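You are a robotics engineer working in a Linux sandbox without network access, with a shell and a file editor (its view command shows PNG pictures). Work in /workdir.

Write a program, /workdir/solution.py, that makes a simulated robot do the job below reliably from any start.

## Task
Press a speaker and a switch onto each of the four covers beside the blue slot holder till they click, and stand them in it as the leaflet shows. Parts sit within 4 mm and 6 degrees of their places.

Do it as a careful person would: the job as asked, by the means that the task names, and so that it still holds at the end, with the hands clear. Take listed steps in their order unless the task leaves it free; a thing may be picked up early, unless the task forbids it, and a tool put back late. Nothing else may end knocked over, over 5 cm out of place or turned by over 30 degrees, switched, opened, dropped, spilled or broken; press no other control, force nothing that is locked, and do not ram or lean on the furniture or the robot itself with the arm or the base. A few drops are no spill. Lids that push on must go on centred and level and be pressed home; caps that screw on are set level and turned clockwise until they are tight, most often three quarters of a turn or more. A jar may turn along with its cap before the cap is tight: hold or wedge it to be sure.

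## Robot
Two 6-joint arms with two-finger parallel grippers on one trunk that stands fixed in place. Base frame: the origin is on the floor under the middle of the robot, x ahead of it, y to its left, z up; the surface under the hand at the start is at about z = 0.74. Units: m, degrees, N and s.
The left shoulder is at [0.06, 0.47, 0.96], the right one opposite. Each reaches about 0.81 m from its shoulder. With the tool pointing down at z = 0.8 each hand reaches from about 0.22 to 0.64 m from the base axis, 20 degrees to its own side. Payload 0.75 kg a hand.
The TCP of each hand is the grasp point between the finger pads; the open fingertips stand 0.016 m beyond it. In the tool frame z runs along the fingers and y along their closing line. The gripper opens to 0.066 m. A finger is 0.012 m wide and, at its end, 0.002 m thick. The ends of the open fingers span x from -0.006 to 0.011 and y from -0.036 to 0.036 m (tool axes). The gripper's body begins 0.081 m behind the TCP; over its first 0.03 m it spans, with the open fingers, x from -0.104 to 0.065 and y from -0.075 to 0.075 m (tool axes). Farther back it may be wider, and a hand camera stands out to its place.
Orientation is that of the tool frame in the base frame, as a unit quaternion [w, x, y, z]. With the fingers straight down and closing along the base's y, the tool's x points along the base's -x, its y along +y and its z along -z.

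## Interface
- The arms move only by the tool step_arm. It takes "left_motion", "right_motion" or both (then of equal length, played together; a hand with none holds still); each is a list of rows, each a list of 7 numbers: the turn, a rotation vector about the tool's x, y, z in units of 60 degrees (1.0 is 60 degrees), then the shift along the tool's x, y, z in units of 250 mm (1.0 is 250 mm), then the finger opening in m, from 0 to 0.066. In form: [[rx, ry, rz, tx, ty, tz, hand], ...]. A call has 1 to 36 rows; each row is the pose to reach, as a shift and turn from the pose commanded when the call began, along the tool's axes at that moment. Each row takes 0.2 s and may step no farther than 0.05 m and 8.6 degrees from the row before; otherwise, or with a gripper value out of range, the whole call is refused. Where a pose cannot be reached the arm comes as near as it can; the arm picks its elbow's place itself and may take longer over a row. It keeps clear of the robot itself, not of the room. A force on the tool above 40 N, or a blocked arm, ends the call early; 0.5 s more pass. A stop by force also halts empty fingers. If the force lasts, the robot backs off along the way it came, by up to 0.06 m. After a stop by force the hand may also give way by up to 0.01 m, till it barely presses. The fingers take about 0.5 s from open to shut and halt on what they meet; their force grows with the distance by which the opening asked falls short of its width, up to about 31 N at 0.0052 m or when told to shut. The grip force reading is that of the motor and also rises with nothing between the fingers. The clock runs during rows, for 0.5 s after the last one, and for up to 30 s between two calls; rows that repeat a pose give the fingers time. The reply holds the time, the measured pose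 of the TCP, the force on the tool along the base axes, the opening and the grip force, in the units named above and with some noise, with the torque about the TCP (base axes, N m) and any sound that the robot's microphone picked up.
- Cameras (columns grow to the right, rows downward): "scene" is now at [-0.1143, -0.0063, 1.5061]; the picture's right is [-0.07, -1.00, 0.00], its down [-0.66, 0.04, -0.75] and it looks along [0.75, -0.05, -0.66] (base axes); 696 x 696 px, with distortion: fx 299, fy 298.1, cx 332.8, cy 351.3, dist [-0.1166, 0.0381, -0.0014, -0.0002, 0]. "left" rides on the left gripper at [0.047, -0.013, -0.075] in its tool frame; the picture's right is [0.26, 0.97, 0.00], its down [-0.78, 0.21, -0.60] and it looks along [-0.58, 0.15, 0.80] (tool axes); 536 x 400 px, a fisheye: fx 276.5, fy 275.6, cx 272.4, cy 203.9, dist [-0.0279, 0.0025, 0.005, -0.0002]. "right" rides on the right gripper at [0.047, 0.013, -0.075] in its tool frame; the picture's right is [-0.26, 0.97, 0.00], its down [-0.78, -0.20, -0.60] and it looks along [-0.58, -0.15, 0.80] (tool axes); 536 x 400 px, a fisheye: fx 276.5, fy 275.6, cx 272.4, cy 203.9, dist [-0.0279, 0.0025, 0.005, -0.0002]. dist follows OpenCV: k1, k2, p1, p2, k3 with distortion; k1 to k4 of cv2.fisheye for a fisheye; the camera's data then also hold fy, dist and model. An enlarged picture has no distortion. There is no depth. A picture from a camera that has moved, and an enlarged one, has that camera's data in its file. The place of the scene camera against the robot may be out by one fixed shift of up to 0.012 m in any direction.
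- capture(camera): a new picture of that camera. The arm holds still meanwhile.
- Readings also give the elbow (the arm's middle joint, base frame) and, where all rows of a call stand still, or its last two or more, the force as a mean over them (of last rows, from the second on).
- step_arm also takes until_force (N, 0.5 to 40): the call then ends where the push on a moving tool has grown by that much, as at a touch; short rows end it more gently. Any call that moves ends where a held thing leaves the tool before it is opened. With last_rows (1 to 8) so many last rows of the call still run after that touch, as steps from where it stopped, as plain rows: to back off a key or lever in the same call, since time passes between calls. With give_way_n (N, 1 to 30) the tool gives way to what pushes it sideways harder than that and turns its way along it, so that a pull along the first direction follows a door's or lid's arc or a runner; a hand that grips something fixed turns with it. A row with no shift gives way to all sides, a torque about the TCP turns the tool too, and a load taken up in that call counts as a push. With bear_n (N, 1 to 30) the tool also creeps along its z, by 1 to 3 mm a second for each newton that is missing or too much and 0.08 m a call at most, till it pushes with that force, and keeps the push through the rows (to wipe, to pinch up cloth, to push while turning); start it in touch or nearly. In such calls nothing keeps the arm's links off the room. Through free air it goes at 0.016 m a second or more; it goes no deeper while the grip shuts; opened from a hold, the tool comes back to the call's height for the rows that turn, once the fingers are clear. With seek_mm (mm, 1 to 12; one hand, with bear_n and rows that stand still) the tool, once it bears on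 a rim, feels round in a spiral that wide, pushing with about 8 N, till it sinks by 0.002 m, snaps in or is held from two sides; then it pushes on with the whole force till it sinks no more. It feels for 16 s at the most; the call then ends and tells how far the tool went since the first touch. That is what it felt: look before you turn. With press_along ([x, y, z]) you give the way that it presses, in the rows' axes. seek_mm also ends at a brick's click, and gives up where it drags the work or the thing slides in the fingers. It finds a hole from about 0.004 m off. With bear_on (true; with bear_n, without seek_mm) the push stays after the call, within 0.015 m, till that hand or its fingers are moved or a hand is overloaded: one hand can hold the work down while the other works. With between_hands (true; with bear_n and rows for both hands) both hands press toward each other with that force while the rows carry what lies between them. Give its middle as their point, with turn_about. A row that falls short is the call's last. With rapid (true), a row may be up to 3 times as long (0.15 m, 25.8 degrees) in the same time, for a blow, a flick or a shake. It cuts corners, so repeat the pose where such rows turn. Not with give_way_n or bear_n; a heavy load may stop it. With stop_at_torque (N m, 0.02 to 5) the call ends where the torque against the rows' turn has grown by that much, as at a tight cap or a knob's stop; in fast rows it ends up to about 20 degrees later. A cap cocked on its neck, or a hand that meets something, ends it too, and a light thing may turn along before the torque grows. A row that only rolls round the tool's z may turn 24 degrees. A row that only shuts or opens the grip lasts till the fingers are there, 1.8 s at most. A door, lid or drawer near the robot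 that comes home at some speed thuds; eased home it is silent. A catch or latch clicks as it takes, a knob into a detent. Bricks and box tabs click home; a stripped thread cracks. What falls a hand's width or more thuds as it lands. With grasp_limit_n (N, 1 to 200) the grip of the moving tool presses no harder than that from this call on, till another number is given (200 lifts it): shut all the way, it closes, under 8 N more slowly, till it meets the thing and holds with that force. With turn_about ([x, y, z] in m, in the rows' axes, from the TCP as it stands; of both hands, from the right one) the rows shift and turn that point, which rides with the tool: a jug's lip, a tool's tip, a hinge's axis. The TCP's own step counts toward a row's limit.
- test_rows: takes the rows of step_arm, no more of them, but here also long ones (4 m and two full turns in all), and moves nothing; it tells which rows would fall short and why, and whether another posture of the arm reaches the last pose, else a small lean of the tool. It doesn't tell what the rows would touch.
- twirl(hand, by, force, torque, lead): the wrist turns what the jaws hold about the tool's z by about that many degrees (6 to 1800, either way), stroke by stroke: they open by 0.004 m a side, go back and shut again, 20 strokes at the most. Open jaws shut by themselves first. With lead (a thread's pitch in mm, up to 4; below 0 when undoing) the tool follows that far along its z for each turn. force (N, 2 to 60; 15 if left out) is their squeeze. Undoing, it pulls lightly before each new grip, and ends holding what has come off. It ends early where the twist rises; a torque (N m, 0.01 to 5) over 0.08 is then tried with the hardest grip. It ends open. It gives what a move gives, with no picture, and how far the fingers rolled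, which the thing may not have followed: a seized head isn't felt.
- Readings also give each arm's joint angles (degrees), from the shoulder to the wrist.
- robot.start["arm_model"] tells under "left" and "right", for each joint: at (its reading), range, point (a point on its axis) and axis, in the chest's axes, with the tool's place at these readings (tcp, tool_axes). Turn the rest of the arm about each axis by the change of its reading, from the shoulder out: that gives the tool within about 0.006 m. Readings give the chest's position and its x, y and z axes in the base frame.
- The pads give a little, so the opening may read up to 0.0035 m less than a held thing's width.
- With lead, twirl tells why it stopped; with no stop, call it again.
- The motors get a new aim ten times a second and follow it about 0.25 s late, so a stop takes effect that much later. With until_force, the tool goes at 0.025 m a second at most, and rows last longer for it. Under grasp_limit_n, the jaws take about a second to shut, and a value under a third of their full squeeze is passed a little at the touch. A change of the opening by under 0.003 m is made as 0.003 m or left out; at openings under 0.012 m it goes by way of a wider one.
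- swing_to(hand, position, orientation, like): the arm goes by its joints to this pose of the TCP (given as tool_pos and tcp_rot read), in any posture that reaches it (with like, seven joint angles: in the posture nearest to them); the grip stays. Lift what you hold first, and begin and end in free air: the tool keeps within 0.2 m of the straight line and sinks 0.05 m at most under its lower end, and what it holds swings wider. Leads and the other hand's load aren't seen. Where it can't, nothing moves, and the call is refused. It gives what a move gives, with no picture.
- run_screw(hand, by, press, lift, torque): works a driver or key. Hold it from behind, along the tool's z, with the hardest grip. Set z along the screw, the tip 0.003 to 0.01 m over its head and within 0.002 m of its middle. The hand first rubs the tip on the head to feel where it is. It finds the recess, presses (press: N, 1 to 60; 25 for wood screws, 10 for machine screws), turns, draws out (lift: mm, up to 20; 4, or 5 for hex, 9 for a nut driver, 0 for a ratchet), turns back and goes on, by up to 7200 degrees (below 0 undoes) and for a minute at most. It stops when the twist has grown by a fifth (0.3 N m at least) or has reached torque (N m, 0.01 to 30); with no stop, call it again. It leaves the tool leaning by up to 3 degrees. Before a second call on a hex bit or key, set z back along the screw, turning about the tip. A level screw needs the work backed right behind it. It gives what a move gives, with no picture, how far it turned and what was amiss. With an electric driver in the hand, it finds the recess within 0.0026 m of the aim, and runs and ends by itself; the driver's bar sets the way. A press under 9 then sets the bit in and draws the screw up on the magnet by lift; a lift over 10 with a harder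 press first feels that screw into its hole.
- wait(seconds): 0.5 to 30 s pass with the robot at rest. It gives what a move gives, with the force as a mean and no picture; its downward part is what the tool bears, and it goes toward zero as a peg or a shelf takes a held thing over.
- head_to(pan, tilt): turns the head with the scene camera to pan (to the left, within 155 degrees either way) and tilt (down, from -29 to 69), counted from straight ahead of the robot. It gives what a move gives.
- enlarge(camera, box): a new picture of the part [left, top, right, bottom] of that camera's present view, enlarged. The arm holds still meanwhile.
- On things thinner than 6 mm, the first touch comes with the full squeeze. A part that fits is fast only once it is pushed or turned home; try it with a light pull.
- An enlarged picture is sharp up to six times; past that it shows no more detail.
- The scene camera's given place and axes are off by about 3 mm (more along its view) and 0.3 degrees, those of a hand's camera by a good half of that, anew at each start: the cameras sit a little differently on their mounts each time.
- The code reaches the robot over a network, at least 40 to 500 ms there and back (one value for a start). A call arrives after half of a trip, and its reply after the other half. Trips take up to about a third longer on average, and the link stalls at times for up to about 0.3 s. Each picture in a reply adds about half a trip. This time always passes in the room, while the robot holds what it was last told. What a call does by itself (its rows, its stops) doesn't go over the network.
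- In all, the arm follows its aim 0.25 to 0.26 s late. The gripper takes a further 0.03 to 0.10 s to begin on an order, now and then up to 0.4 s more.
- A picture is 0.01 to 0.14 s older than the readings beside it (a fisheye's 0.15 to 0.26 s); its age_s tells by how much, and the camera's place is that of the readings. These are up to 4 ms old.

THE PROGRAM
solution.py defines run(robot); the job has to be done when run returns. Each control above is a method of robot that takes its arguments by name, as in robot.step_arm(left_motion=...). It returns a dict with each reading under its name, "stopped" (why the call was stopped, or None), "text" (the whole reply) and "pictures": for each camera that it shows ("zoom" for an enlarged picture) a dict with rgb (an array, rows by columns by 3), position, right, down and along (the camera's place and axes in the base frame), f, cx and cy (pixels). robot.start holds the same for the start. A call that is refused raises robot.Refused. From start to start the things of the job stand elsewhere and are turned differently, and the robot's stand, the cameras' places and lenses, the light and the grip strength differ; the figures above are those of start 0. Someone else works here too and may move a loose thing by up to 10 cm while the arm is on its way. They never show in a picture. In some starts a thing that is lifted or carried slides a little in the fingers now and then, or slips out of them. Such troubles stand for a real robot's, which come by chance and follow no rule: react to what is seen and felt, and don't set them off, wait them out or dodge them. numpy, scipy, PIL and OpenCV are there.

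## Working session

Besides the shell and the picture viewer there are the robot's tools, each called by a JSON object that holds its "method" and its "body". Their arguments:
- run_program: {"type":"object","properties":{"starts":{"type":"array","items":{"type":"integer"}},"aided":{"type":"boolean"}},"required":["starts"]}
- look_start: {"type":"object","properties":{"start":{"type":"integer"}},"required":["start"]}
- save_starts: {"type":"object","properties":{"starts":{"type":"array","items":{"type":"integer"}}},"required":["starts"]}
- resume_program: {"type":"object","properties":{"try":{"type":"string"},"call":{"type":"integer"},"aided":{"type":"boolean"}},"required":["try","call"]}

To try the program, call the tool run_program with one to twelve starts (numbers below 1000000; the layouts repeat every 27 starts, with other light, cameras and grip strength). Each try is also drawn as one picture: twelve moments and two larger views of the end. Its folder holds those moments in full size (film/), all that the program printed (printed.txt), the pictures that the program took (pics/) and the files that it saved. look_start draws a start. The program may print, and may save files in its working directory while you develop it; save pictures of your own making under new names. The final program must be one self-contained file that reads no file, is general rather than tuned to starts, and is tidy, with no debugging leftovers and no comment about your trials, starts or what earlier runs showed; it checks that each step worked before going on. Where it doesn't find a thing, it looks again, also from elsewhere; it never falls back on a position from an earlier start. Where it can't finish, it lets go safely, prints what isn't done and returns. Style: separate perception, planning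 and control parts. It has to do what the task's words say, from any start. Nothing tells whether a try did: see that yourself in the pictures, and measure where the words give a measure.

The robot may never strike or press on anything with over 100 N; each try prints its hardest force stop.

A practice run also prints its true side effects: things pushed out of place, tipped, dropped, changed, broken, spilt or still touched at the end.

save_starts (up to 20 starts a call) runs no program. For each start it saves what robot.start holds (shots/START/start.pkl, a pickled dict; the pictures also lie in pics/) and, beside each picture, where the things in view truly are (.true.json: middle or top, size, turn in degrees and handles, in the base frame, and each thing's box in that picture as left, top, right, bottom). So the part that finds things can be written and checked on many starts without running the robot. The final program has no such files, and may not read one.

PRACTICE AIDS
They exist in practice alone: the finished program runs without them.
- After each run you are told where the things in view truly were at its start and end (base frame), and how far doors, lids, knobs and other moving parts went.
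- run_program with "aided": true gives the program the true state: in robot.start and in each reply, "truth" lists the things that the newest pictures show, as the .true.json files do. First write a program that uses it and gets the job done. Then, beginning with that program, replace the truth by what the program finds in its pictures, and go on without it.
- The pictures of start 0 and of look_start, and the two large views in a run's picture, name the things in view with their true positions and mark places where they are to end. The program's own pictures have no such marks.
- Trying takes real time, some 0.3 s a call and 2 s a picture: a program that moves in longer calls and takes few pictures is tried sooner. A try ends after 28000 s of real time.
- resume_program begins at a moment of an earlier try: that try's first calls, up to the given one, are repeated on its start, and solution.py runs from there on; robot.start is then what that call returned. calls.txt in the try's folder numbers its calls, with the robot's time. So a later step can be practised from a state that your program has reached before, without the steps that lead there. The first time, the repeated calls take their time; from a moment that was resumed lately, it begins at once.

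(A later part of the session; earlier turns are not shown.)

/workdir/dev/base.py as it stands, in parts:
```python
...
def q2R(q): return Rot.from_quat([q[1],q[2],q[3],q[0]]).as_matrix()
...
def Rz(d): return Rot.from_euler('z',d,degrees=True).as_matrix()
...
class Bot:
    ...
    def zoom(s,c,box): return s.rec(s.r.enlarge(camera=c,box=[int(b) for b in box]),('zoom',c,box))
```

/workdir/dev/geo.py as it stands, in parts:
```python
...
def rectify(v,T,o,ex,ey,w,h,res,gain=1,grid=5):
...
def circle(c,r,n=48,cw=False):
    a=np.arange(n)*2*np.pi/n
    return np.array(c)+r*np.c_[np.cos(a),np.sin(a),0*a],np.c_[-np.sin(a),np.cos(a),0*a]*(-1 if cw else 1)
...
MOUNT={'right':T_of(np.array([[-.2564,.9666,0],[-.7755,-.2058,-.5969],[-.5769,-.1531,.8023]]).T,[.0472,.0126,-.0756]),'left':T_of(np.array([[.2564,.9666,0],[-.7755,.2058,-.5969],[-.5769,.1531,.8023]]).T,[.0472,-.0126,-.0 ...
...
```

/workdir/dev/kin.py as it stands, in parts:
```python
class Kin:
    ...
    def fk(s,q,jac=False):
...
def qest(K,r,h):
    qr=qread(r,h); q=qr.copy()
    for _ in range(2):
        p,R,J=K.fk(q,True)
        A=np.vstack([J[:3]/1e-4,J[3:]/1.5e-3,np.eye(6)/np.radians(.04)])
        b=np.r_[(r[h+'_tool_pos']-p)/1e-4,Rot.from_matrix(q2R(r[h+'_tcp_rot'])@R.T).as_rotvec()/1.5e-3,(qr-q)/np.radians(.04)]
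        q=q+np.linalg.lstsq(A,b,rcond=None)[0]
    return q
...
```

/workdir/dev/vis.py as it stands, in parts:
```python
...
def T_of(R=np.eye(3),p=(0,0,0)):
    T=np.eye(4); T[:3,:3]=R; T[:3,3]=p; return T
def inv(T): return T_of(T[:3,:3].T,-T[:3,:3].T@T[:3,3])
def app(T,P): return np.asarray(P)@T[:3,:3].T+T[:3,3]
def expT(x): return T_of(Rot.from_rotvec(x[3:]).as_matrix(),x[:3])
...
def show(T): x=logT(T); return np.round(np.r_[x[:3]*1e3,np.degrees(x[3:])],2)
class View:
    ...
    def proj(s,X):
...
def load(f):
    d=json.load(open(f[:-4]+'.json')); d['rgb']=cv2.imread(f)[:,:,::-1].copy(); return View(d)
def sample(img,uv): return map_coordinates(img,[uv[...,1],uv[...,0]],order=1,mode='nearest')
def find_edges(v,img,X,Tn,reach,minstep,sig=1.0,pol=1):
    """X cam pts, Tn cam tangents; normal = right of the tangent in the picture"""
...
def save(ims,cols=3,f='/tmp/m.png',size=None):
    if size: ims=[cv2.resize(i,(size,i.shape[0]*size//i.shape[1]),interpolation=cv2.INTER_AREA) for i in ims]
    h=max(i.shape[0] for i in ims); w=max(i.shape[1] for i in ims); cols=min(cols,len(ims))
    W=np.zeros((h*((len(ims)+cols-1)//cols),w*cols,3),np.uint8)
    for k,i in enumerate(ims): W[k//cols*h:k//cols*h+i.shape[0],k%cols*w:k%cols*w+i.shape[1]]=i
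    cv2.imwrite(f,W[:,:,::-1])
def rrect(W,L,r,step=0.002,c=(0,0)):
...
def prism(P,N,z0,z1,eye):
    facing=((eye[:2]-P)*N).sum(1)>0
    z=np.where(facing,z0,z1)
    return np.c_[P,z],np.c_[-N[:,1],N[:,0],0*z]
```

View /tmp/m.png

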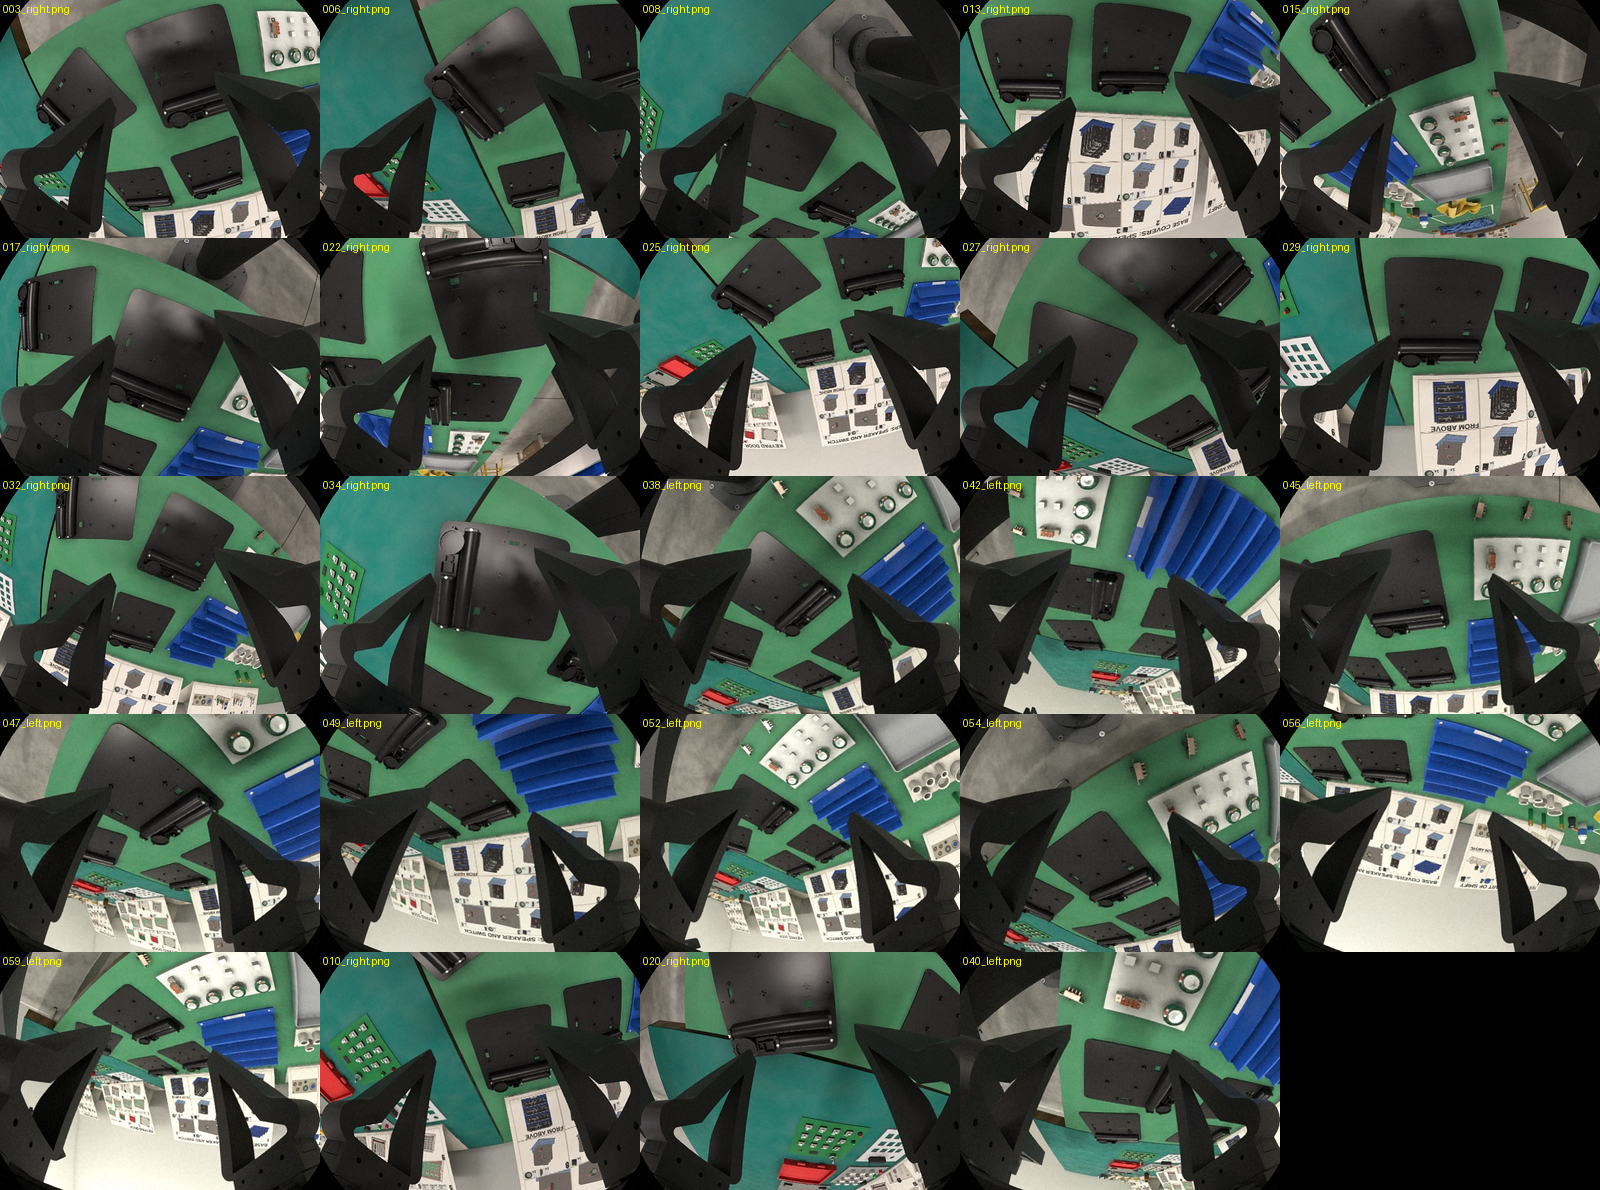

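```bash
cd /workdir; cat > dev/cal1.py <<'E'
exec(open('dev/geo.py').read())
import itertools
COV=[(0.399,-0.056,-87),(0.402,-0.232,-159),(0.603,-0.055,-84),(0.626,-0.212,-93)]
def covT(c): return T_of(Rz(c[2]),[c[0],c[1],0.74])
OUT=rrect(.125,.15,.008,0.004)
def pts(Tc,covs):
    P=[];Tn=[];I=[]
    for k,c in enumerate(covs):
        T=covT(c); eye=app(inv(T),Tc[:3,3]); p,t=prism(*OUT,0,.0015,eye)
        keep=~((p[:,1]>0.025)&(((eye[:2]-p[:,:2])*OUT[1]).sum(1)<0))
        P.append(p[keep]);Tn.append(t[keep]);I+=[k]*keep.sum()
    return np.vstack(P),np.vstack(Tn),np.array(I)
def world(P,I,covs):
    Ts=np.array([covT(c) for c in covs]); return np.einsum('nij,nj->ni',Ts[I,:3,:3],P)+Ts[I,:3,3]
def edges(v,img,Tc,covs,reach):
    P,Tn,I=pts(Tc,covs); W=world(P,I,covs); Tw=world(P+Tn,I,covs)-W
    e,n,ok,b=find_edges(v,img,app(inv(Tc),W),Tw@Tc[:3,:3],reach,4)
    return P[ok],I[ok],e[ok],n[ok]
def coarse(v,img,Tc,covs):
    P,Tn,I=pts(Tc,covs); N=np.c_[Tn[:,1],-Tn[:,0],Tn[:,2]]
    A=app(inv(Tc),world(P+N*.005,I,covs)); B=app(inv(Tc),world(P-N*.005,I,covs)); g=np.clip(cv2.GaussianBlur(img,(0,0),2),0,20)
    best=(-1e9,)
    for r in itertools.product(np.radians(np.arange(-7,7.1,1.4)),repeat=3):
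        R=Rot.from_rotvec(r).as_matrix(); s=(sample(g,v.proj(A@R))-sample(g,v.proj(B@R))).sum()
        if s>best[0]: best=(s,R)
    return Tc@T_of(best[1])
out={}
for run in ('007_start54','007_start81'):
    am,log=pickle.load(open('runs/%s/log.pkl'%run,'rb')); S=[]
    for r in log:
        for h,d in r.get('pics',{}).items():
            v=View(d); img=v.rgb[...,1].astype(float)-v.rgb[...,0]; Tc=coarse(v,img,v.T,COV)
            for reach in (12,12,8,5,3,2):
                P,I,e,n=edges(v,img,Tc,COV,reach); W=world(P,I,COV)
                f=lambda x:((v.proj(app(inv(Tc@expT(x)),W))-e)*n).sum(1)
                Tc=Tc@expT(least_squares(f,np.zeros(6),loss='cauchy',f_scale=reach/5,x_scale=[1e-3]*3+[1e-2]*3).x)
            S.append(dict(h=h,v=v,img=img,T=Tc,q=qest(Kin(am[h]),r,h),Tr=T_of(q2R(r[h+'_tcp_rot']),r[h+'_tool_pos'])))
    covs=np.array(COV,float)
    for it in range(3):
        for s in S: s['E']=edges(s['v'],s['img'],s['T'],covs,2)
        def f(x):
            cs=covs+x[:12].reshape(4,3); R=[((cs-COV)/[.001,.001,1]).ravel()*.3]
            for k,s in enumerate(S):
                P,I,e,n=s['E']; R.append(((s['v'].proj(app(inv(s['T']@expT(x[12+6*k:18+6*k])),world(P,I,cs)))-e)*n).sum(1))
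            return np.concatenate(R)
        x=least_squares(f,np.zeros(12+6*len(S)),loss='cauchy',f_scale=.3,x_scale='jac',max_nfev=8).x
        covs=covs+x[:12].reshape(4,3)
        for k,s in enumerate(S): s['T']=s['T']@expT(x[12+6*k:18+6*k])
    print((covs-COV)*[1e3,1e3,1])
    for s in S:
        P,I,e,n=s['E']; rr=((s['v'].proj(app(inv(s['T']),world(P,I,covs)))-e)*n).sum(1); s['n']=(abs(rr)<.4).sum()
        print(s['h'],len(rr),s['n'],'%.2f'%np.median(abs(rr)),(s['T']-s['v'].T)[:3,3]*1e3,Rot.from_matrix(s['T'][:3,:3]@s['v'].T[:3,:3].T).as_rotvec(degrees=True),np.degrees(s['q']).round())
    out[run]=(am,[dict(h=s['h'],T=s['T'],Tv=s['v'].T,q=s['q'],n=s['n'],Tr=s['Tr']) for s in S])
pickle.dump(out,open('dev/cal1.pkl','wb'))
E
time python3 dev/cal1.py
```

```text
[[-1.06  0.32  0.47]
 [-0.62 -0.22 -0.11]
 [ 0.62  0.43 -0.09]
 [ 0.97 -0.6   0.36]]
right 302 290 0.07 [ 6.05 -4.15  5.65] [ 0.85  3.41 -1.93] [51. 36. 76.  0. 69. 50.]
right 226 220 0.08 [ 5.63 -3.23  3.75] [ 1.39  3.04 -2.46] [ 36.  19. 106.   0.  57.  35.]
right 306 289 0.06 [ 2.73 -1.81  2.57] [ 0.93  2.91 -2.85] [ 43.  15. 118.  -3.  58. -15.]
right 135 126 0.07 [ 6.12 -5.3   2.53] [ 1.91  3.06 -2.09] [29. 30. 82. -5. 60. 30.]
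right 162 141 0.09 [ 5.99 -4.68  2.84] [ 1.59  3.19 -1.89] [38. 41. 65. -4. 50. 10.]
right 94 91 0.05 [ 5.57 -3.46  4.6 ] [ 0.9   3.97 -1.65] [ 54.  40.  74.   6.  59. -39.]
right 190 172 0.09 [ 6.31 -4.06  6.32] [ 0.91  3.47 -1.33] [52. 55. 45.  4. 99. 12.]
right 72 70 0.04 [ 5.12 -6.43  2.33] [ 1.64  2.64 -2.36] [29. 29. 93.  0. 59. 89.]
right 248 226 0.08 [ 1.65 -4.42 -0.15] [ 1.41  3.05 -2.48] [ 35.  28.  96.   0.  58. -85.]
right 256 246 0.07 [ 6.45 -5.89  2.62] [ 0.46  2.55 -3.34] [ 62.  10. 112. -35.  50.  83.]
right 192 171 0.12 [ 6.27 -4.6   4.09] [ 1.02  3.21 -2.36] [46. 36. 84. -0. 60. 76.]
right 149 141 0.07 [ 5.62 -4.64  1.72] [ 2.02  2.9  -2.  ] [26. 42. 69. -2. 55.  7.]
right 235 220 0.08 [ 5.09 -5.25  4.93] [ 1.35  3.44 -1.46] [47. 32. 67. -0. 83.  2.]
right 159 146 0.06 [ 4.07 -2.61  2.73] [ 1.39  2.8  -2.47] [35. 37. 83. -4. 84. -9.]
left 240 226 0.10 [2.52 3.16 3.41] [ 1.74  0.14 -0.24] [56. 43. 61. -0. 76. -3.]
left 270 252 0.07 [2.97 3.71 2.64] [ 1.42  0.61 -0.7 ] [ 51.  35.  86.  12.  51. -45.]
left 255 246 0.09 [3.19 3.21 1.85] [ 1.2   0.82 -0.69] [ 39.  36.  75.  13.  60. -57.]
left 210 199 0.08 [1.3  3.65 2.41] [ 1.8   0.14 -0.23] [60. 45. 62.  0. 73. 40.]
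left 232 223 0.09 [1.42 3.89 1.36] [ 1.58  0.36 -0.42] [55. 38. 83.  3. 36. -7.]
left 208 198 0.09 [1.6  3.59 2.34] [ 1.7   0.77 -0.39] [43. 37. 75.  1. 39. -3.]
left 252 234 0.09 [1.75 5.15 2.19] [ 1.46  0.6  -0.44] [ 45.   7. 106.   6.  49. -18.]
left 262 246 0.10 [2.13 4.   3.05] [ 1.75  0.09 -0.36] [62. 39. 77. -0. 64. 16.]
left 169 165 0.08 [3.21 4.71 4.13] [ 1.26 -0.28  0.47] [ 65.  31.  89. -53.  52.  96.]
left 297 281 0.10 [2.33 5.49 0.67] [ 1.62 -0.22  0.18] [ 60.   7. 126. -35.  11.  41.]
[[-1.09  0.49  0.45]
 [-0.58 -0.39 -0.09]
 [ 1.1   0.6  -0.05]
 [ 1.66 -0.86  0.39]]
right 288 269 0.08 [ 4.63 -3.63  8.68] [ 0.88  3.22 -2.03] [51. 36. 75. -0. 70. 51.]
right 198 180 0.09 [ 4.19 -3.6   7.04] [ 1.52  2.79 -2.6 ] [ 36.  18. 106.   0.  57.  36.]
right 305 283 0.09 [ 1.78 -2.97  6.29] [ 1.03  2.81 -2.96] [ 43.  14. 118.  -3.  58. -15.]
right 134 127 0.06 [ 4.76 -5.82  5.64] [ 2.03  2.78 -2.07] [29. 30. 81. -5. 60. 30.]
right 166 145 0.11 [ 3.66 -5.5   4.91] [ 1.66  2.93 -2.01] [38. 41. 66. -5. 50. 11.]
right 96 92 0.04 [ 5.4  -5.32  7.11] [ 1.05  3.77 -1.79] [ 54.  40.  74.   6.  59. -39.]
right 188 163 0.11 [ 6.38 -3.47  9.74] [ 0.87  3.38 -1.43] [52. 55. 46.  4. 99. 12.]
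right 77 71 0.05 [ 4.68 -5.34  5.32] [ 1.65  2.35 -2.4 ] [30. 29. 94.  0. 59. 89.]
right 260 230 0.10 [ 2.59 -6.32  2.72] [ 1.62  2.97 -2.57] [ 35.  28.  96.   0.  58. -85.]
right 262 253 0.07 [ 4.15 -5.13  5.5 ] [ 0.49  2.49 -3.48] [ 62.   9. 113. -35.  50.  83.]
right 186 168 0.09 [ 5.55 -3.08  7.36] [ 1.02  3.   -2.43] [46. 36. 83. -0. 61. 76.]
right 144 137 0.07 [ 3.7  -6.05  4.12] [ 2.29  2.59 -2.04] [26. 42. 69. -2. 55.  7.]
right 211 192 0.09 [ 3.67 -5.9   8.18] [ 1.43  3.17 -1.57] [47. 33. 67. -0. 83.  3.]
right 146 135 0.07 [ 3.25 -2.67  6.08] [ 1.4   2.48 -2.6 ] [35. 38. 83. -4. 83. -9.]
left 256 242 0.08 [ 5.49  1.17 -2.01] [ 1.75  0.15 -0.23] [56. 43. 61. -0. 76. -4.]
left 270 252 0.08 [ 4.06 -0.91 -2.18] [ 1.48  0.62 -0.72] [ 51.  35.  86.  12.  51. -46.]
left 261 248 0.10 [ 4.47 -1.22 -1.87] [ 1.37  0.83 -0.7 ] [ 40.  36.  77.  13.  59. -56.]
left 228 218 0.08 [ 5.57  4.46 -2.59] [ 1.73  0.08 -0.25] [60. 45. 62. -0. 73. 40.]
left 237 230 0.08 [ 5.33 -0.04 -2.33] [ 1.61  0.37 -0.48] [55. 38. 83.  3. 37. -7.]
left 197 185 0.06 [ 6.58  0.62 -0.04] [ 1.77  0.7  -0.46] [44. 37. 74.  1. 39. -2.]
left 266 250 0.08 [ 5.37  1.62 -1.14] [ 1.53  0.63 -0.47] [ 45.   7. 106.   6.  49. -18.]
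left 291 278 0.09 [ 5.44  2.6  -2.22] [ 1.71  0.06 -0.32] [62. 40. 76. -0. 65. 17.]
left 179 175 0.06 [9.36 6.01 2.26] [ 1.23 -0.57  0.39] [ 64.  32.  89. -53.  52.  95.]
left 272 261 0.08 [ 7.48  2.35 -1.08] [ 1.58 -0.18  0.01] [ 60.   7. 125. -34.  12.  41.]
real	0m27.905s
user	0m36.431s
sys	0m0.256s
```

```bash
cd /workdir; cat > dev/cal2.py <<'E'
exec(open('dev/geo.py').read())
out=pickle.load(open('dev/cal1.pkl','rb'))
def grav(K,q):
    p,R,J=K.fk(q,True); 
    # link points
    Rr=np.eye(3); t=np.zeros(3); A=[];P=[]
    for i in range(6):
        A.append(Rr@K.ax[i]); P.append(Rr@K.pt[i]+t)
        Ri=Rot.from_rotvec(K.ax[i]*(q[i]-K.at[i])).as_matrix(); t=t+Rr@(K.pt[i]-Ri@K.pt[i]); Rr=Rr@Ri
    masses=[(1,0.8,(P[1]+2*P[2])/3),(2,0.32,(P[2]+P[3])/2),(3,0.41,(P[3]+P[4])/2),(4,0.11,(P[4]+P[5])/2),(5,0.6,p-0.1*R[:,2])]
    return np.array([sum(np.dot(A[j],np.cross(c-P[j],[0,0,-9.81*m])) for l,m,c in masses if l>=j) for j in range(6)])
for h in('right','left'):
  for mode in (0,1,2):
    D=[(Kin(am[h]),[s for s in S if s['h']==h]) for am,S in out.values()]
    for K,S in D:
        for s in S: s['g']=grav(K,s['q']); s['M']=inv(s['Tr'])@s['Tv']
    def f(x):
        R=[]
        for k,(K,S) in enumerate(D):
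            for s in S:
                q=s['q']+x[:6]+(x[18:24]*s['g'] if mode else 0)
                p,Rm=K.fk(q); T=T_of(Rm,p)@expT(x[6+6*k:12+6*k])@MOUNT[h]
                if mode==2: T=expT(x[24:30])@T
                R.append(np.r_[(s['T']-T)[:3,3]*1e3,Rot.from_matrix(s['T'][:3,:3]@T[:3,:3].T).as_rotvec(degrees=True)*4])
        return np.array(R)
    x=least_squares(lambda x:np.r_[f(x).ravel(),x[:6]/.05,x[6:18]/np.tile([.003]*3+[.004]*3,2)*.3,x[18:24]/.02*.3,x[24:]/.02],np.zeros(30)).x
    r=f(x); print(h,mode,'rms',r.std(0)/[1,1,1,4,4,4],'off',np.degrees(x[:6]),'flex',np.degrees(x[18:24]),'\n mount',show(expT(x[6:12])),show(expT(x[12:18])),show(expT(x[24:])))
    if mode==1: print(r/[1,1,1,4,4,4])
E
time python3 dev/cal2.py
```

```text
right 0 rms [0.73 1.24 1.08 0.22 0.2  0.12] off [-1.45  0.12 -1.    3.11  2.33 -0.55] flex [0. 0. 0. 0. 0. 0.] 
 mount [-1.64 -0.65  1.98 -0.23  0.06 -0.04] [-0.08 -0.4  -1.21 -0.18 -0.03  0.  ] [0. 0. 0. 0. 0. 0.]
right 1 rms [0.68 1.12 1.11 0.2  0.21 0.13] off [-1.45 -0.19  0.07  3.12  2.37 -0.56] flex [ 0.    0.05 -0.38  0.49  0.33 -0.01] 
 mount [-1.46 -0.75  1.85 -0.22  0.04 -0.04] [ 0.11 -0.51 -1.33 -0.17 -0.04  0.  ] [0. 0. 0. 0. 0. 0.]
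[[-0.49  0.13  0.74 -0.1   0.11 -0.03]
 [ 1.05 -0.73 -0.56 -0.07  0.18  0.04]
 [ 0.84 -1.35 -0.08  0.14 -0.12  0.18]
 [ 1.64  0.36 -1.42 -0.05  0.34  0.05]
 [-0.43  1.86 -0.83  0.17  0.14 -0.14]
 [ 0.22 -1.01  2.26  0.36  0.49  0.12]
 [-0.45  1.05  1.75 -0.15 -0.2  -0.02]
 [ 0.32 -0.09 -1.16 -0.1   0.08  0.15]
 [ 0.54 -0.79 -0.08  0.19  0.01  0.01]
 [-0.73 -1.58  0.23  0.46  0.07  0.33]
 [-0.31  0.27  0.58 -0.02  0.18  0.01]
 [ 0.94  1.72 -1.59 -0.02  0.11 -0.05]
 [ 0.13 -1.2   0.3   0.12 -0.05 -0.18]
 [ 0.68  0.44 -0.16 -0.22 -0.34  0.19]
 [-0.51  0.42  0.75 -0.1   0.06 -0.05]
 [ 0.69 -1.11 -0.51 -0.04  0.13  0.11]
 [ 0.57 -1.83  0.52  0.13 -0.06  0.25]
 [ 1.96 -0.32 -1.22 -0.03  0.26  0.13]
 [-0.26  1.92 -0.7   0.1   0.09 -0.05]
 [ 0.01 -1.06  2.01  0.32  0.51  0.04]
 [-0.05  1.65  1.8  -0.32 -0.06 -0.08]
 [ 0.06 -0.8  -1.35 -0.12 -0.06  0.18]
 [ 0.63 -1.64 -0.19  0.22  0.12 -0.01]
 [-0.28 -1.43  0.98  0.39  0.28  0.24]
 [-0.11  0.7   0.39 -0.1   0.17 -0.07]
 [ 1.35  0.71 -2.2   0.12  0.07  0.05]
 [-0.36 -0.95  0.53  0.05 -0.08 -0.22]
 [ 0.01  0.61 -0.36 -0.32 -0.47  0.18]]
right 2 rms [0.63 0.66 0.37 0.09 0.15 0.07] off [-0.59 -0.6   0.3   2.61  1.97  0.19] flex [-0.    0.03 -0.27  0.29  0.23 -0.  ] 
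 mount [-1.38 -0.58  0.94 -0.12 -0.05 -0.01] [ 0.19 -0.33 -2.24 -0.06 -0.13  0.03] [-6.7   0.42  2.95  0.15  0.79 -0.28]
left 0 rms [0.71 0.78 0.59 0.13 0.12 0.07] off [-0.08  0.04 -0.13 -0.76  1.43 -0.13] flex [0. 0. 0. 0. 0. 0.] 
 mount [-0.02  2.04 -1.79 -0.05  0.18  0.02] [-3.45  3.16  3.45  0.12  0.17 -0.01] [0. 0. 0. 0. 0. 0.]
left 1 rms [0.6  0.66 0.54 0.15 0.12 0.06] off [-0.08 -0.16  1.24 -0.76  1.44 -0.12] flex [ 0.    0.02 -0.44 -0.14  0.37 -0.  ] 
 mount [ 0.21  2.07 -1.42 -0.05  0.2   0.02] [-3.21  3.2   3.81  0.12  0.19 -0.01] [0. 0. 0. 0. 0. 0.]
[[-0.07 -0.36 -0.03  0.12 -0.06  0.01]
 [ 0.49  0.42  0.32 -0.13  0.09 -0.07]
 [ 1.44  0.32 -0.95 -0.18  0.15 -0.12]
 [-0.4  -0.98 -0.05  0.29 -0.15 -0.02]
 [-0.56 -0.34 -0.38 -0.09 -0.    0.1 ]
 [ 0.33 -0.75  0.3   0.14  0.17 -0.08]
 [ 0.09  1.11 -0.63 -0.05  0.05  0.05]
 [-0.17 -0.43  0.42  0.11 -0.13  0.  ]
 [ 0.79  0.18  1.39  0.02  0.29 -0.14]
 [-0.6   0.56 -0.13 -0.19  0.07  0.02]
 [-0.21 -0.56 -0.12  0.13 -0.11 -0.06]
 [ 0.39  0.16 -0.27 -0.19  0.13  0.02]
 [ 1.28  0.44 -0.4  -0.09  0.15 -0.07]
 [-0.26 -0.7   0.11  0.22 -0.05 -0.02]
 [-0.62 -0.66 -0.55 -0.07 -0.04  0.06]
 [ 0.65 -0.85  0.85  0.21  0.08 -0.1 ]
 [-0.03  1.21 -0.37  0.04  0.09 -0.02]
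 [-0.54 -0.42  0.23  0.12 -0.15  0.04]
 [ 0.74  0.16  0.75 -0.06  0.14 -0.08]
 [-0.3   1.07 -0.06 -0.24  0.12 -0.02]]
left 2 rms [0.55 0.5  0.57 0.09 0.07 0.07] off [ 0.14 -0.58  1.81 -0.9   1.34  0.12] flex [-0.    0.05 -0.48  0.01  0.48  0.  ] 
 mount [ 0.56  1.87 -1.13 -0.25  0.09  0.01] [-2.87  3.01  4.1  -0.08  0.09 -0.02] [-0.17 -3.02  2.25 -0.17  0.19 -0.03]
real	0m3.288s
user	0m3.439s
sys	0m0.039s
```

```bash
cd /workdir; python3 -c "
import cv2,glob,numpy as np
exec(open('dev/vis.py').read())
F=sorted(glob.glob('runs/006_start81/pics/*zoom.png'))+['runs/006_start81/pics/015_left.png']
save([(255*np.clip(cv2.imread(f)[:,:,::-1]/255*1.8,0,1)**.7).astype(np.uint8) for f in F],3,'/tmp/b.png',536)"
```

```text
(no output)
```

View /tmp/b.png

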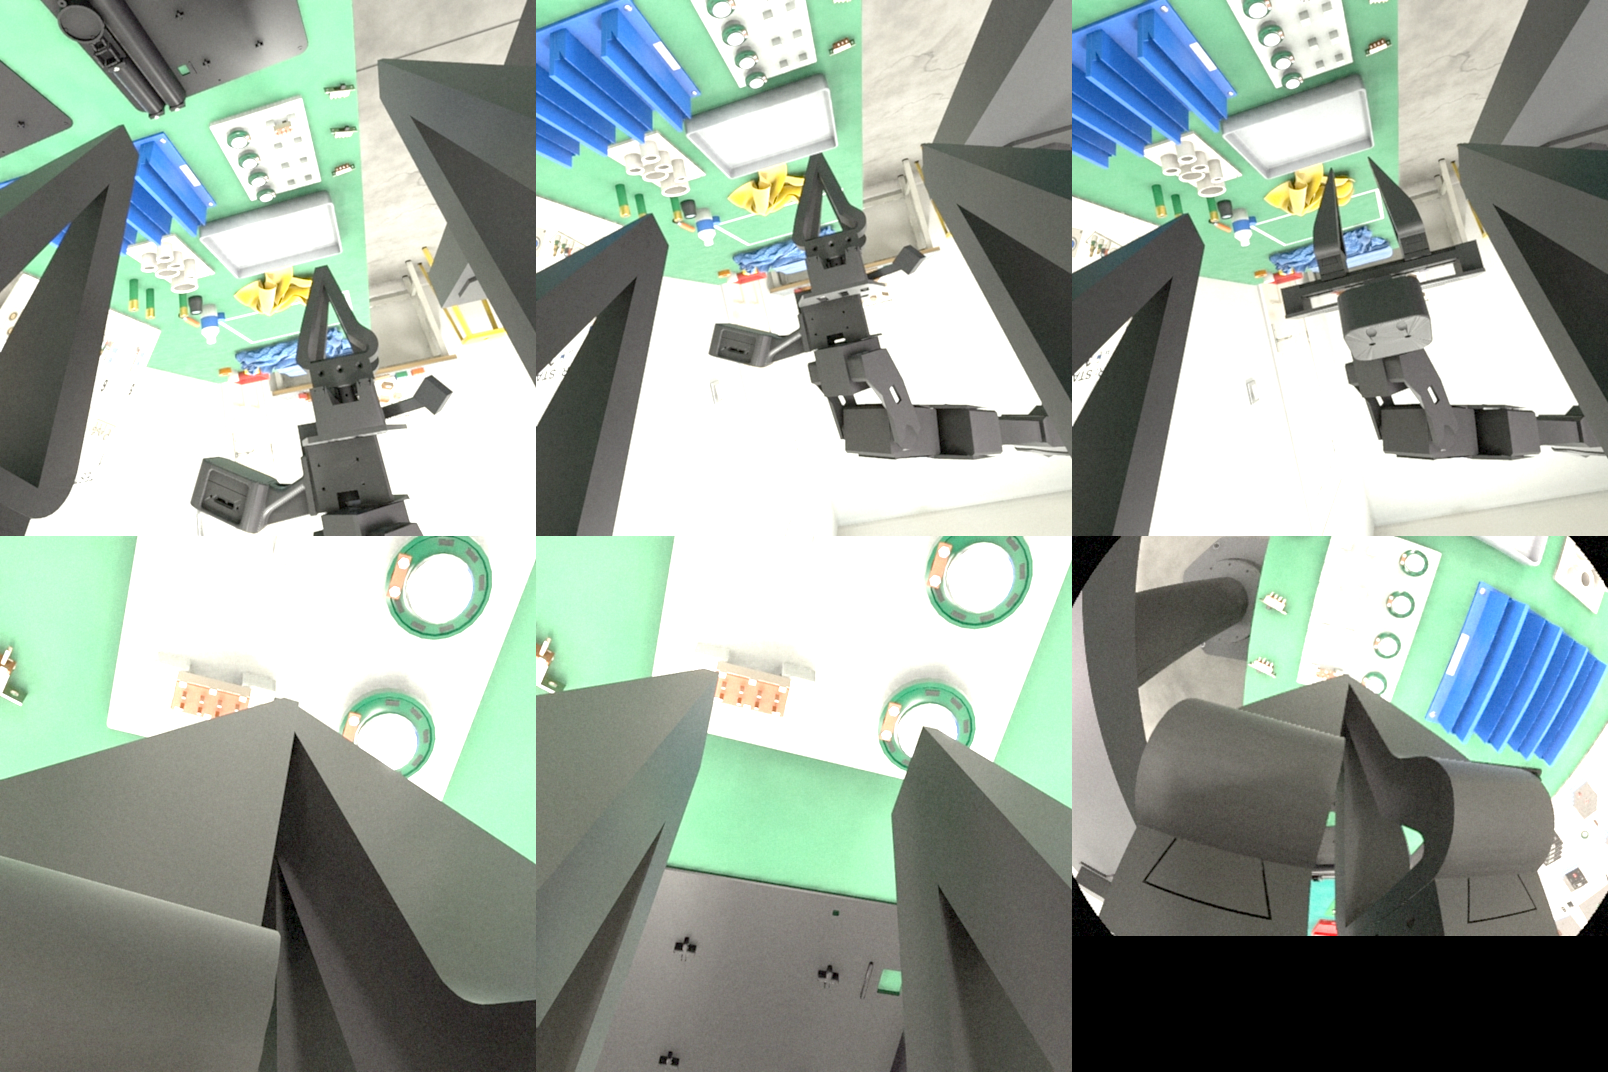

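```bash
cd /workdir; cat > dev/m1.py <<'E'
exec(open('dev/geo.py').read())
F=sorted(glob.glob('runs/006_start0/pics/0*.png'))[3:]
ST=[[load(f) for f in F[i:i+3]] for i in range(0,24,3)]
cov=T_of(Rz(-87),[.399,-.056,.74]); Ts=[]
try: Ts=pickle.load(open('/tmp/covT.pkl','rb')); print(type(Ts),len(Ts),type(Ts[0]))
except Exception as e: print(e)
ims=[]
for vs,T in zip(ST,Ts):
    if isinstance(T,tuple): T=T[-1]
    ims.append(rectify(vs[1],T,(36,56,17.5),(1,0,0),(0,1,0),40,40,.1,gain=3))
for vs,T in zip(ST,Ts):
    if isinstance(T,tuple): T=T[-1]
    ims.append(rectify(vs[2],T,(47,-8,1.5),(1,0,0),(0,1,0),40,40,.1,gain=2))
save(ims,4)
E
python3 dev/m1.py
```

```text
<class 'list'> 8 <class 'tuple'>
```

View /tmp/m.png

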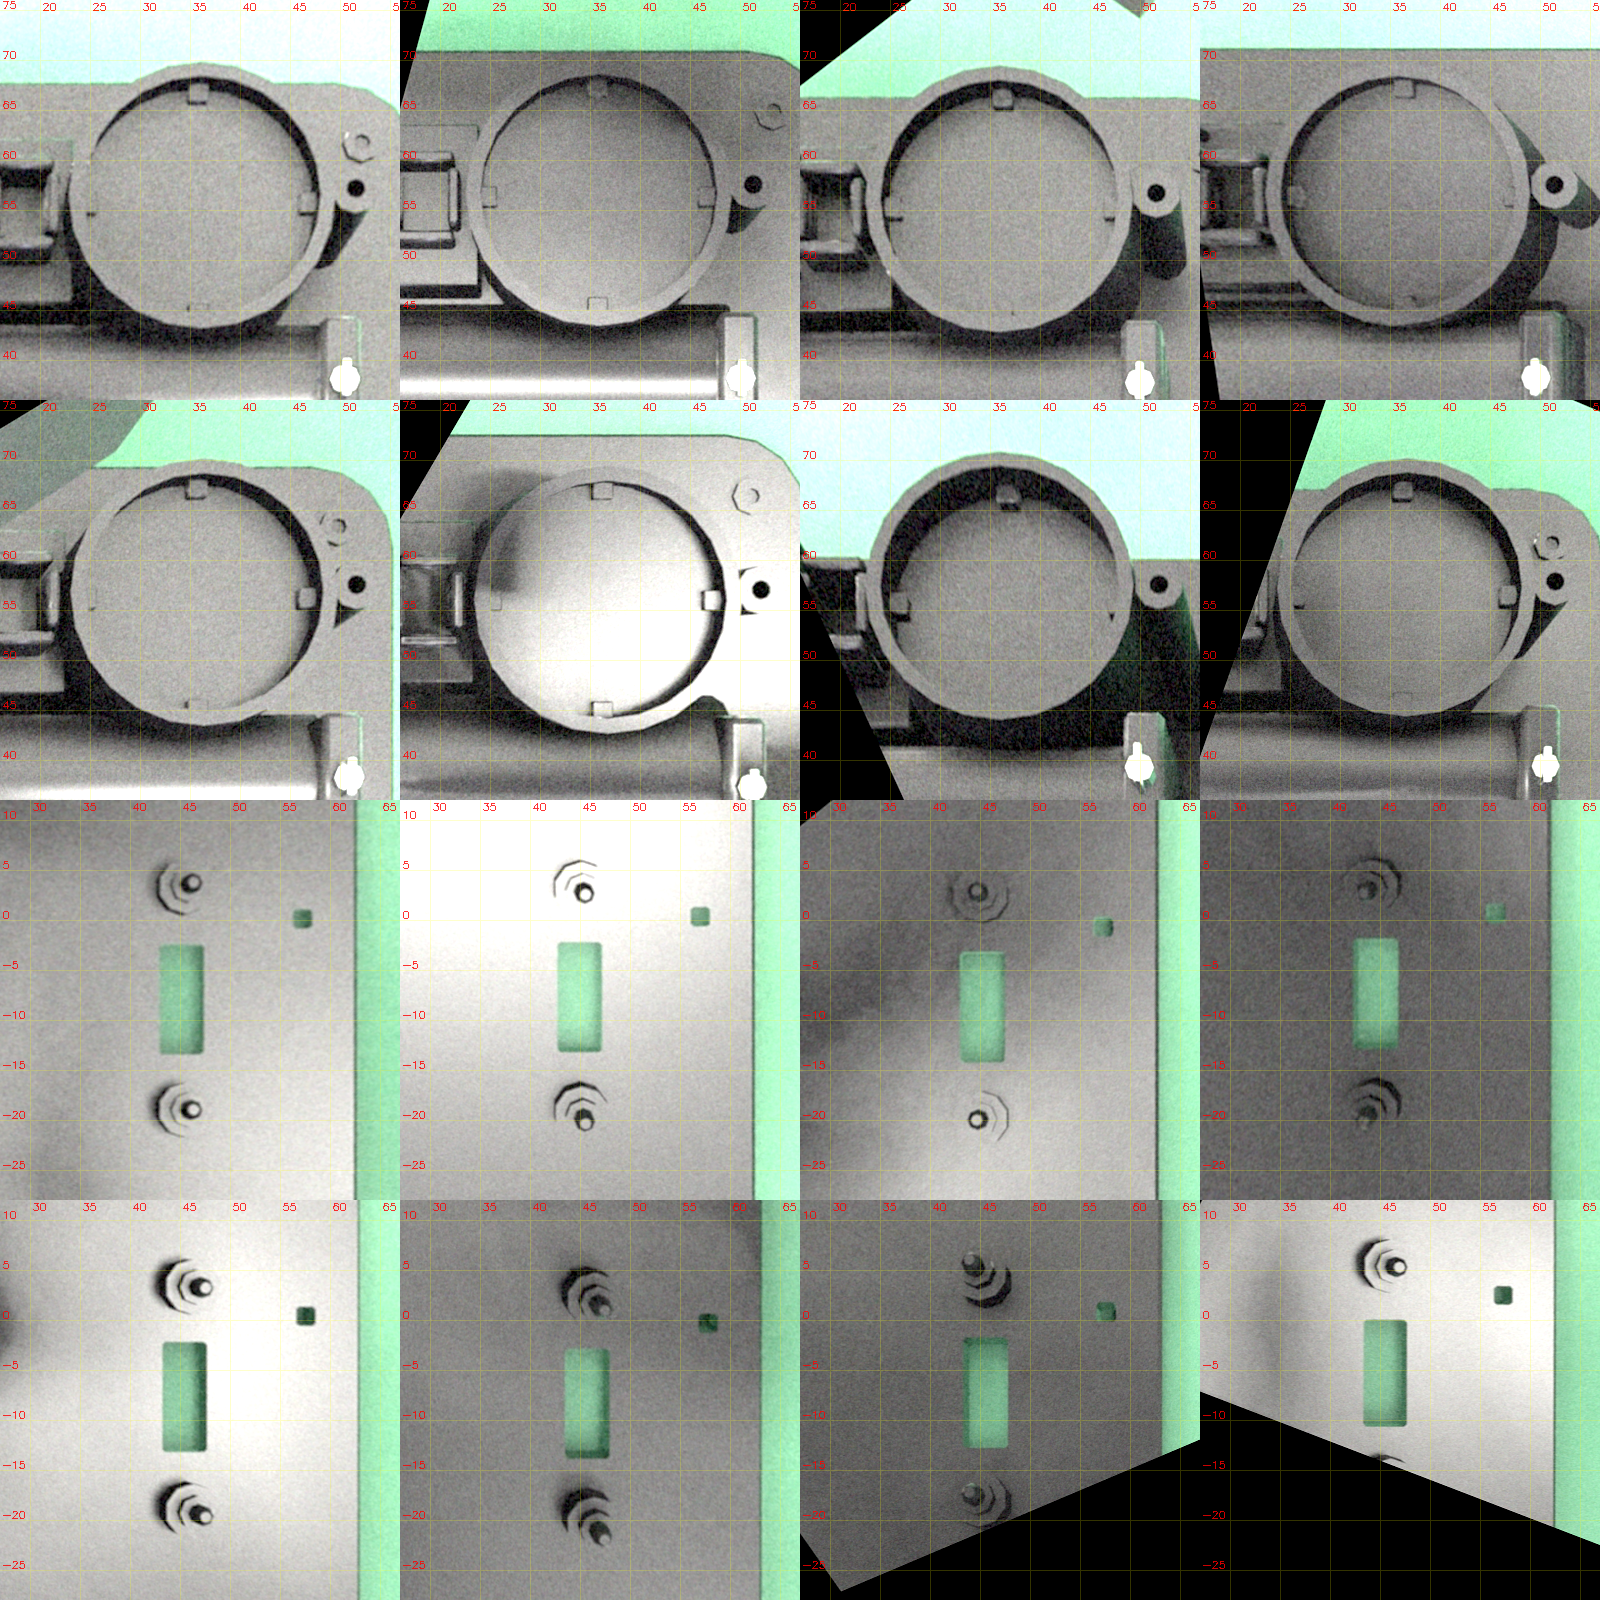

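```bash
cd /workdir; cat > dev/m1.py <<'E'
exec(open('dev/geo.py').read())
F=sorted(glob.glob('runs/006_start0/pics/0*.png'))[3:]
ST=[[load(f) for f in F[i:i+3]] for i in range(0,24,3)]
Ts=[t[-1] for t in pickle.load(open('/tmp/covT.pkl','rb'))]
Ts[7]=Ts[7]@T_of(p=[0,.002,0])
G0=dict(W=125,L=150,r=8,t=1.5,sx=45.1,sy=-8.1,sw=4.5,sl=11,hx=57,hy=0,hw=2,qx=-36,qy=21,qw=8,ql=7,du=0,dv=0,df=0,cx=36,cy=56.3,cz=17.5,ro=13.2,ri=11.7)
names=list(G0)
def hole(c,w,l,t,eye,n=5):
    P=[];N=[]
    for nx,ny in((1,0),(-1,0),(0,1),(0,-1)):
        for s in np.linspace(-.3,.3,n): P.append([c[0]+nx*w/2+abs(ny)*s*w,c[1]+ny*l/2+abs(nx)*s*l]); N.append([-nx,-ny])
    return prism(np.array(P)*1e-3,np.array(N,float),0,t*1e-3,eye)
def model(g,eye):
    g=dict(zip(names,g)); P,N=rrect(.125,.15,.008,.002); 
    c=np.clip(P,[-.0545,-.067],[.0545,.067]); P=np.sign(c)*np.where(abs(N)>1e-6,np.array([g['W']/2-g['r'],g['L']/2-g['r']])*1e-3,abs(c))+N*g['r']*1e-3
    A=[prism(P,N,0,g['t']*1e-3,eye),hole((g['sx'],g['sy']),g['sw'],g['sl'],g['t'],eye),hole((g['hx'],g['hy']),g['hw'],g['hw'],g['t'],eye,2),hole((g['qx'],g['qy']),g['qw'],g['ql'],g['t'],eye)]
    n=sum(len(a[0]) for a in A)
    A+=[circle(np.array([g['cx'],g['cy'],g['cz']])*1e-3,g['ro']*1e-3,80),circle(np.array([g['cx'],g['cy'],g['cz']])*1e-3,g['ri']*1e-3,80,True)]
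    P=np.vstack([a[0] for a in A]); Tn=np.vstack([a[1] for a in A]); return P,Tn,np.arange(len(P))>=n
g=np.array([G0[k] for k in names],float); iu=names.index('du')
def pr(v,X,g):
    u=v.proj(X)
    return v.c+(u-v.c)*(1+g[iu+2]*1e-3)+g[iu:iu+2] if v.model else u
for reach in (10,8,5,3,3,2,2):
    E=[]
    for k,vs in enumerate(ST):
        eye=inv(Ts[k])[:3,3]; P,Tn,gray=model(g,eye)
        for v in vs:
            X=app(Ts[k],P); rc=reach if not v.model else max(2,reach//3)
            e,n,ok,b=find_edges(v,v.rgb[...,1].astype(float)-v.rgb[...,0],X,Tn@Ts[k][:3,:3].T,rc,5)
            e2,n2,ok2,b2=find_edges(v,np.log(v.rgb.mean(2)+10),X,Tn@Ts[k][:3,:3].T,rc,.06,pol=-1)
            e[gray]=e2[gray]; ok[gray]=ok2[gray]&(not v.model)&(((eye-P)[:,:2]*np.c_[Tn[:,1],-Tn[:,0]]).sum(1)>0.01)[gray]
            E.append((k,v,e,n,ok,eye))
    def f(x,parts=False):
        gg=g+x[:len(g)]; R=[]; M={}
        for k,v,e,n,ok,eye in E:
            if k not in M: M[k]=app(Ts[k]@expT(x[len(g)+6*k:len(g)+6*k+6]),model(gg,eye)[0])
            R.append(((pr(v,M[k][ok],gg)-e[ok])*n[ok]).sum(1)*(1 if v.model else .5))
        return R if parts else np.r_[np.concatenate(R),(gg[1]-150)*100,x[:len(g)]*.01]
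    x=least_squares(f,np.zeros(len(g)+48),loss='cauchy',f_scale=reach/10,x_scale='jac',max_nfev=12).x
    R=f(x,True); g+=x[:len(g)]; Ts=[T@expT(x[len(g)+6*k:len(g)+6*k+6]) for k,T in enumerate(Ts)]
print({k:round(float(a),2) for k,a in zip(names,g)}); print([(len(r),round(float(np.median(abs(r))),2)) for r in R])
pickle.dump(Ts,open('dev/covT.pkl','wb'))
ims=[rectify(vs[1],T,(36,56,g[names.index('cz')]),(1,0,0),(0,1,0),40,40,.1,gain=3) for vs,T in zip(ST,Ts)]+[rectify(vs[2],T,(47,-8,1.5),(1,0,0),(0,1,0),40,40,.1,gain=2) for vs,T in zip(ST,Ts)]
save(ims,4)
E
time python3 dev/m1.py; cat runs/006_start0/pics/005_right.json runs/006_start0/pics/006_zoom.json
```

```text
{'W': 125.11, 'L': 150.0, 'r': 9.41, 't': -0.77, 'sx': 45.12, 'sy': -7.85, 'sw': 4.22, 'sl': 10.75, 'hx': 57.05, 'hy': 0.09, 'hw': 1.79, 'qx': -36.08, 'qy': 20.93, 'qw': 8.62, 'ql': 6.73, 'du': -0.26, 'dv': -0.58, 'df': -3.74, 'cx': 36.11, 'cy': 55.99, 'cz': 15.77, 'ro': 13.17, 'ri': 11.69}
[(152, 0.09), (109, 0.06), (56, 0.05), (119, 0.14), (90, 0.1), (50, 0.06), (139, 0.12), (76, 0.17), (4, 0.52), (99, 0.28), (105, 0.09), (42, 0.05), (128, 0.14), (97, 0.07), (43, 0.07), (123, 0.12), (91, 0.07), (42, 0.04), (82, 0.18), (83, 0.13), (22, 0.07), (47, 0.2), (48, 0.1), (41, 0.06)]
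{"position": [0.3733, -0.057, 0.9376], "right": [0.2546, 0.967, -0.0009], "down": [0.7765, -0.2038, 0.5961], "along": [0.5763, -0.1525, -0.8028], "f": 276.5, "cx": 272.4, "cy": 203.9, "fy": 275.6, "dist": [-0.0279, 0.0025, 0.005, -0.0002], "model": "fisheye", "age_s": 0.218}{"position": [0.3733, -0.057, 0.9375], "right": [0.2546, 0.967, -0.0009], "down": [0.7765, -0.2039, 0.5961], "along": [0.5763, -0.1524, -0.8028], "f": 1363.9, "cx": 389.2, "cy": 545.0, "age_s": 0.22}
real	0m46.874s
user	0m54.256s
sys	0m0.276s
```

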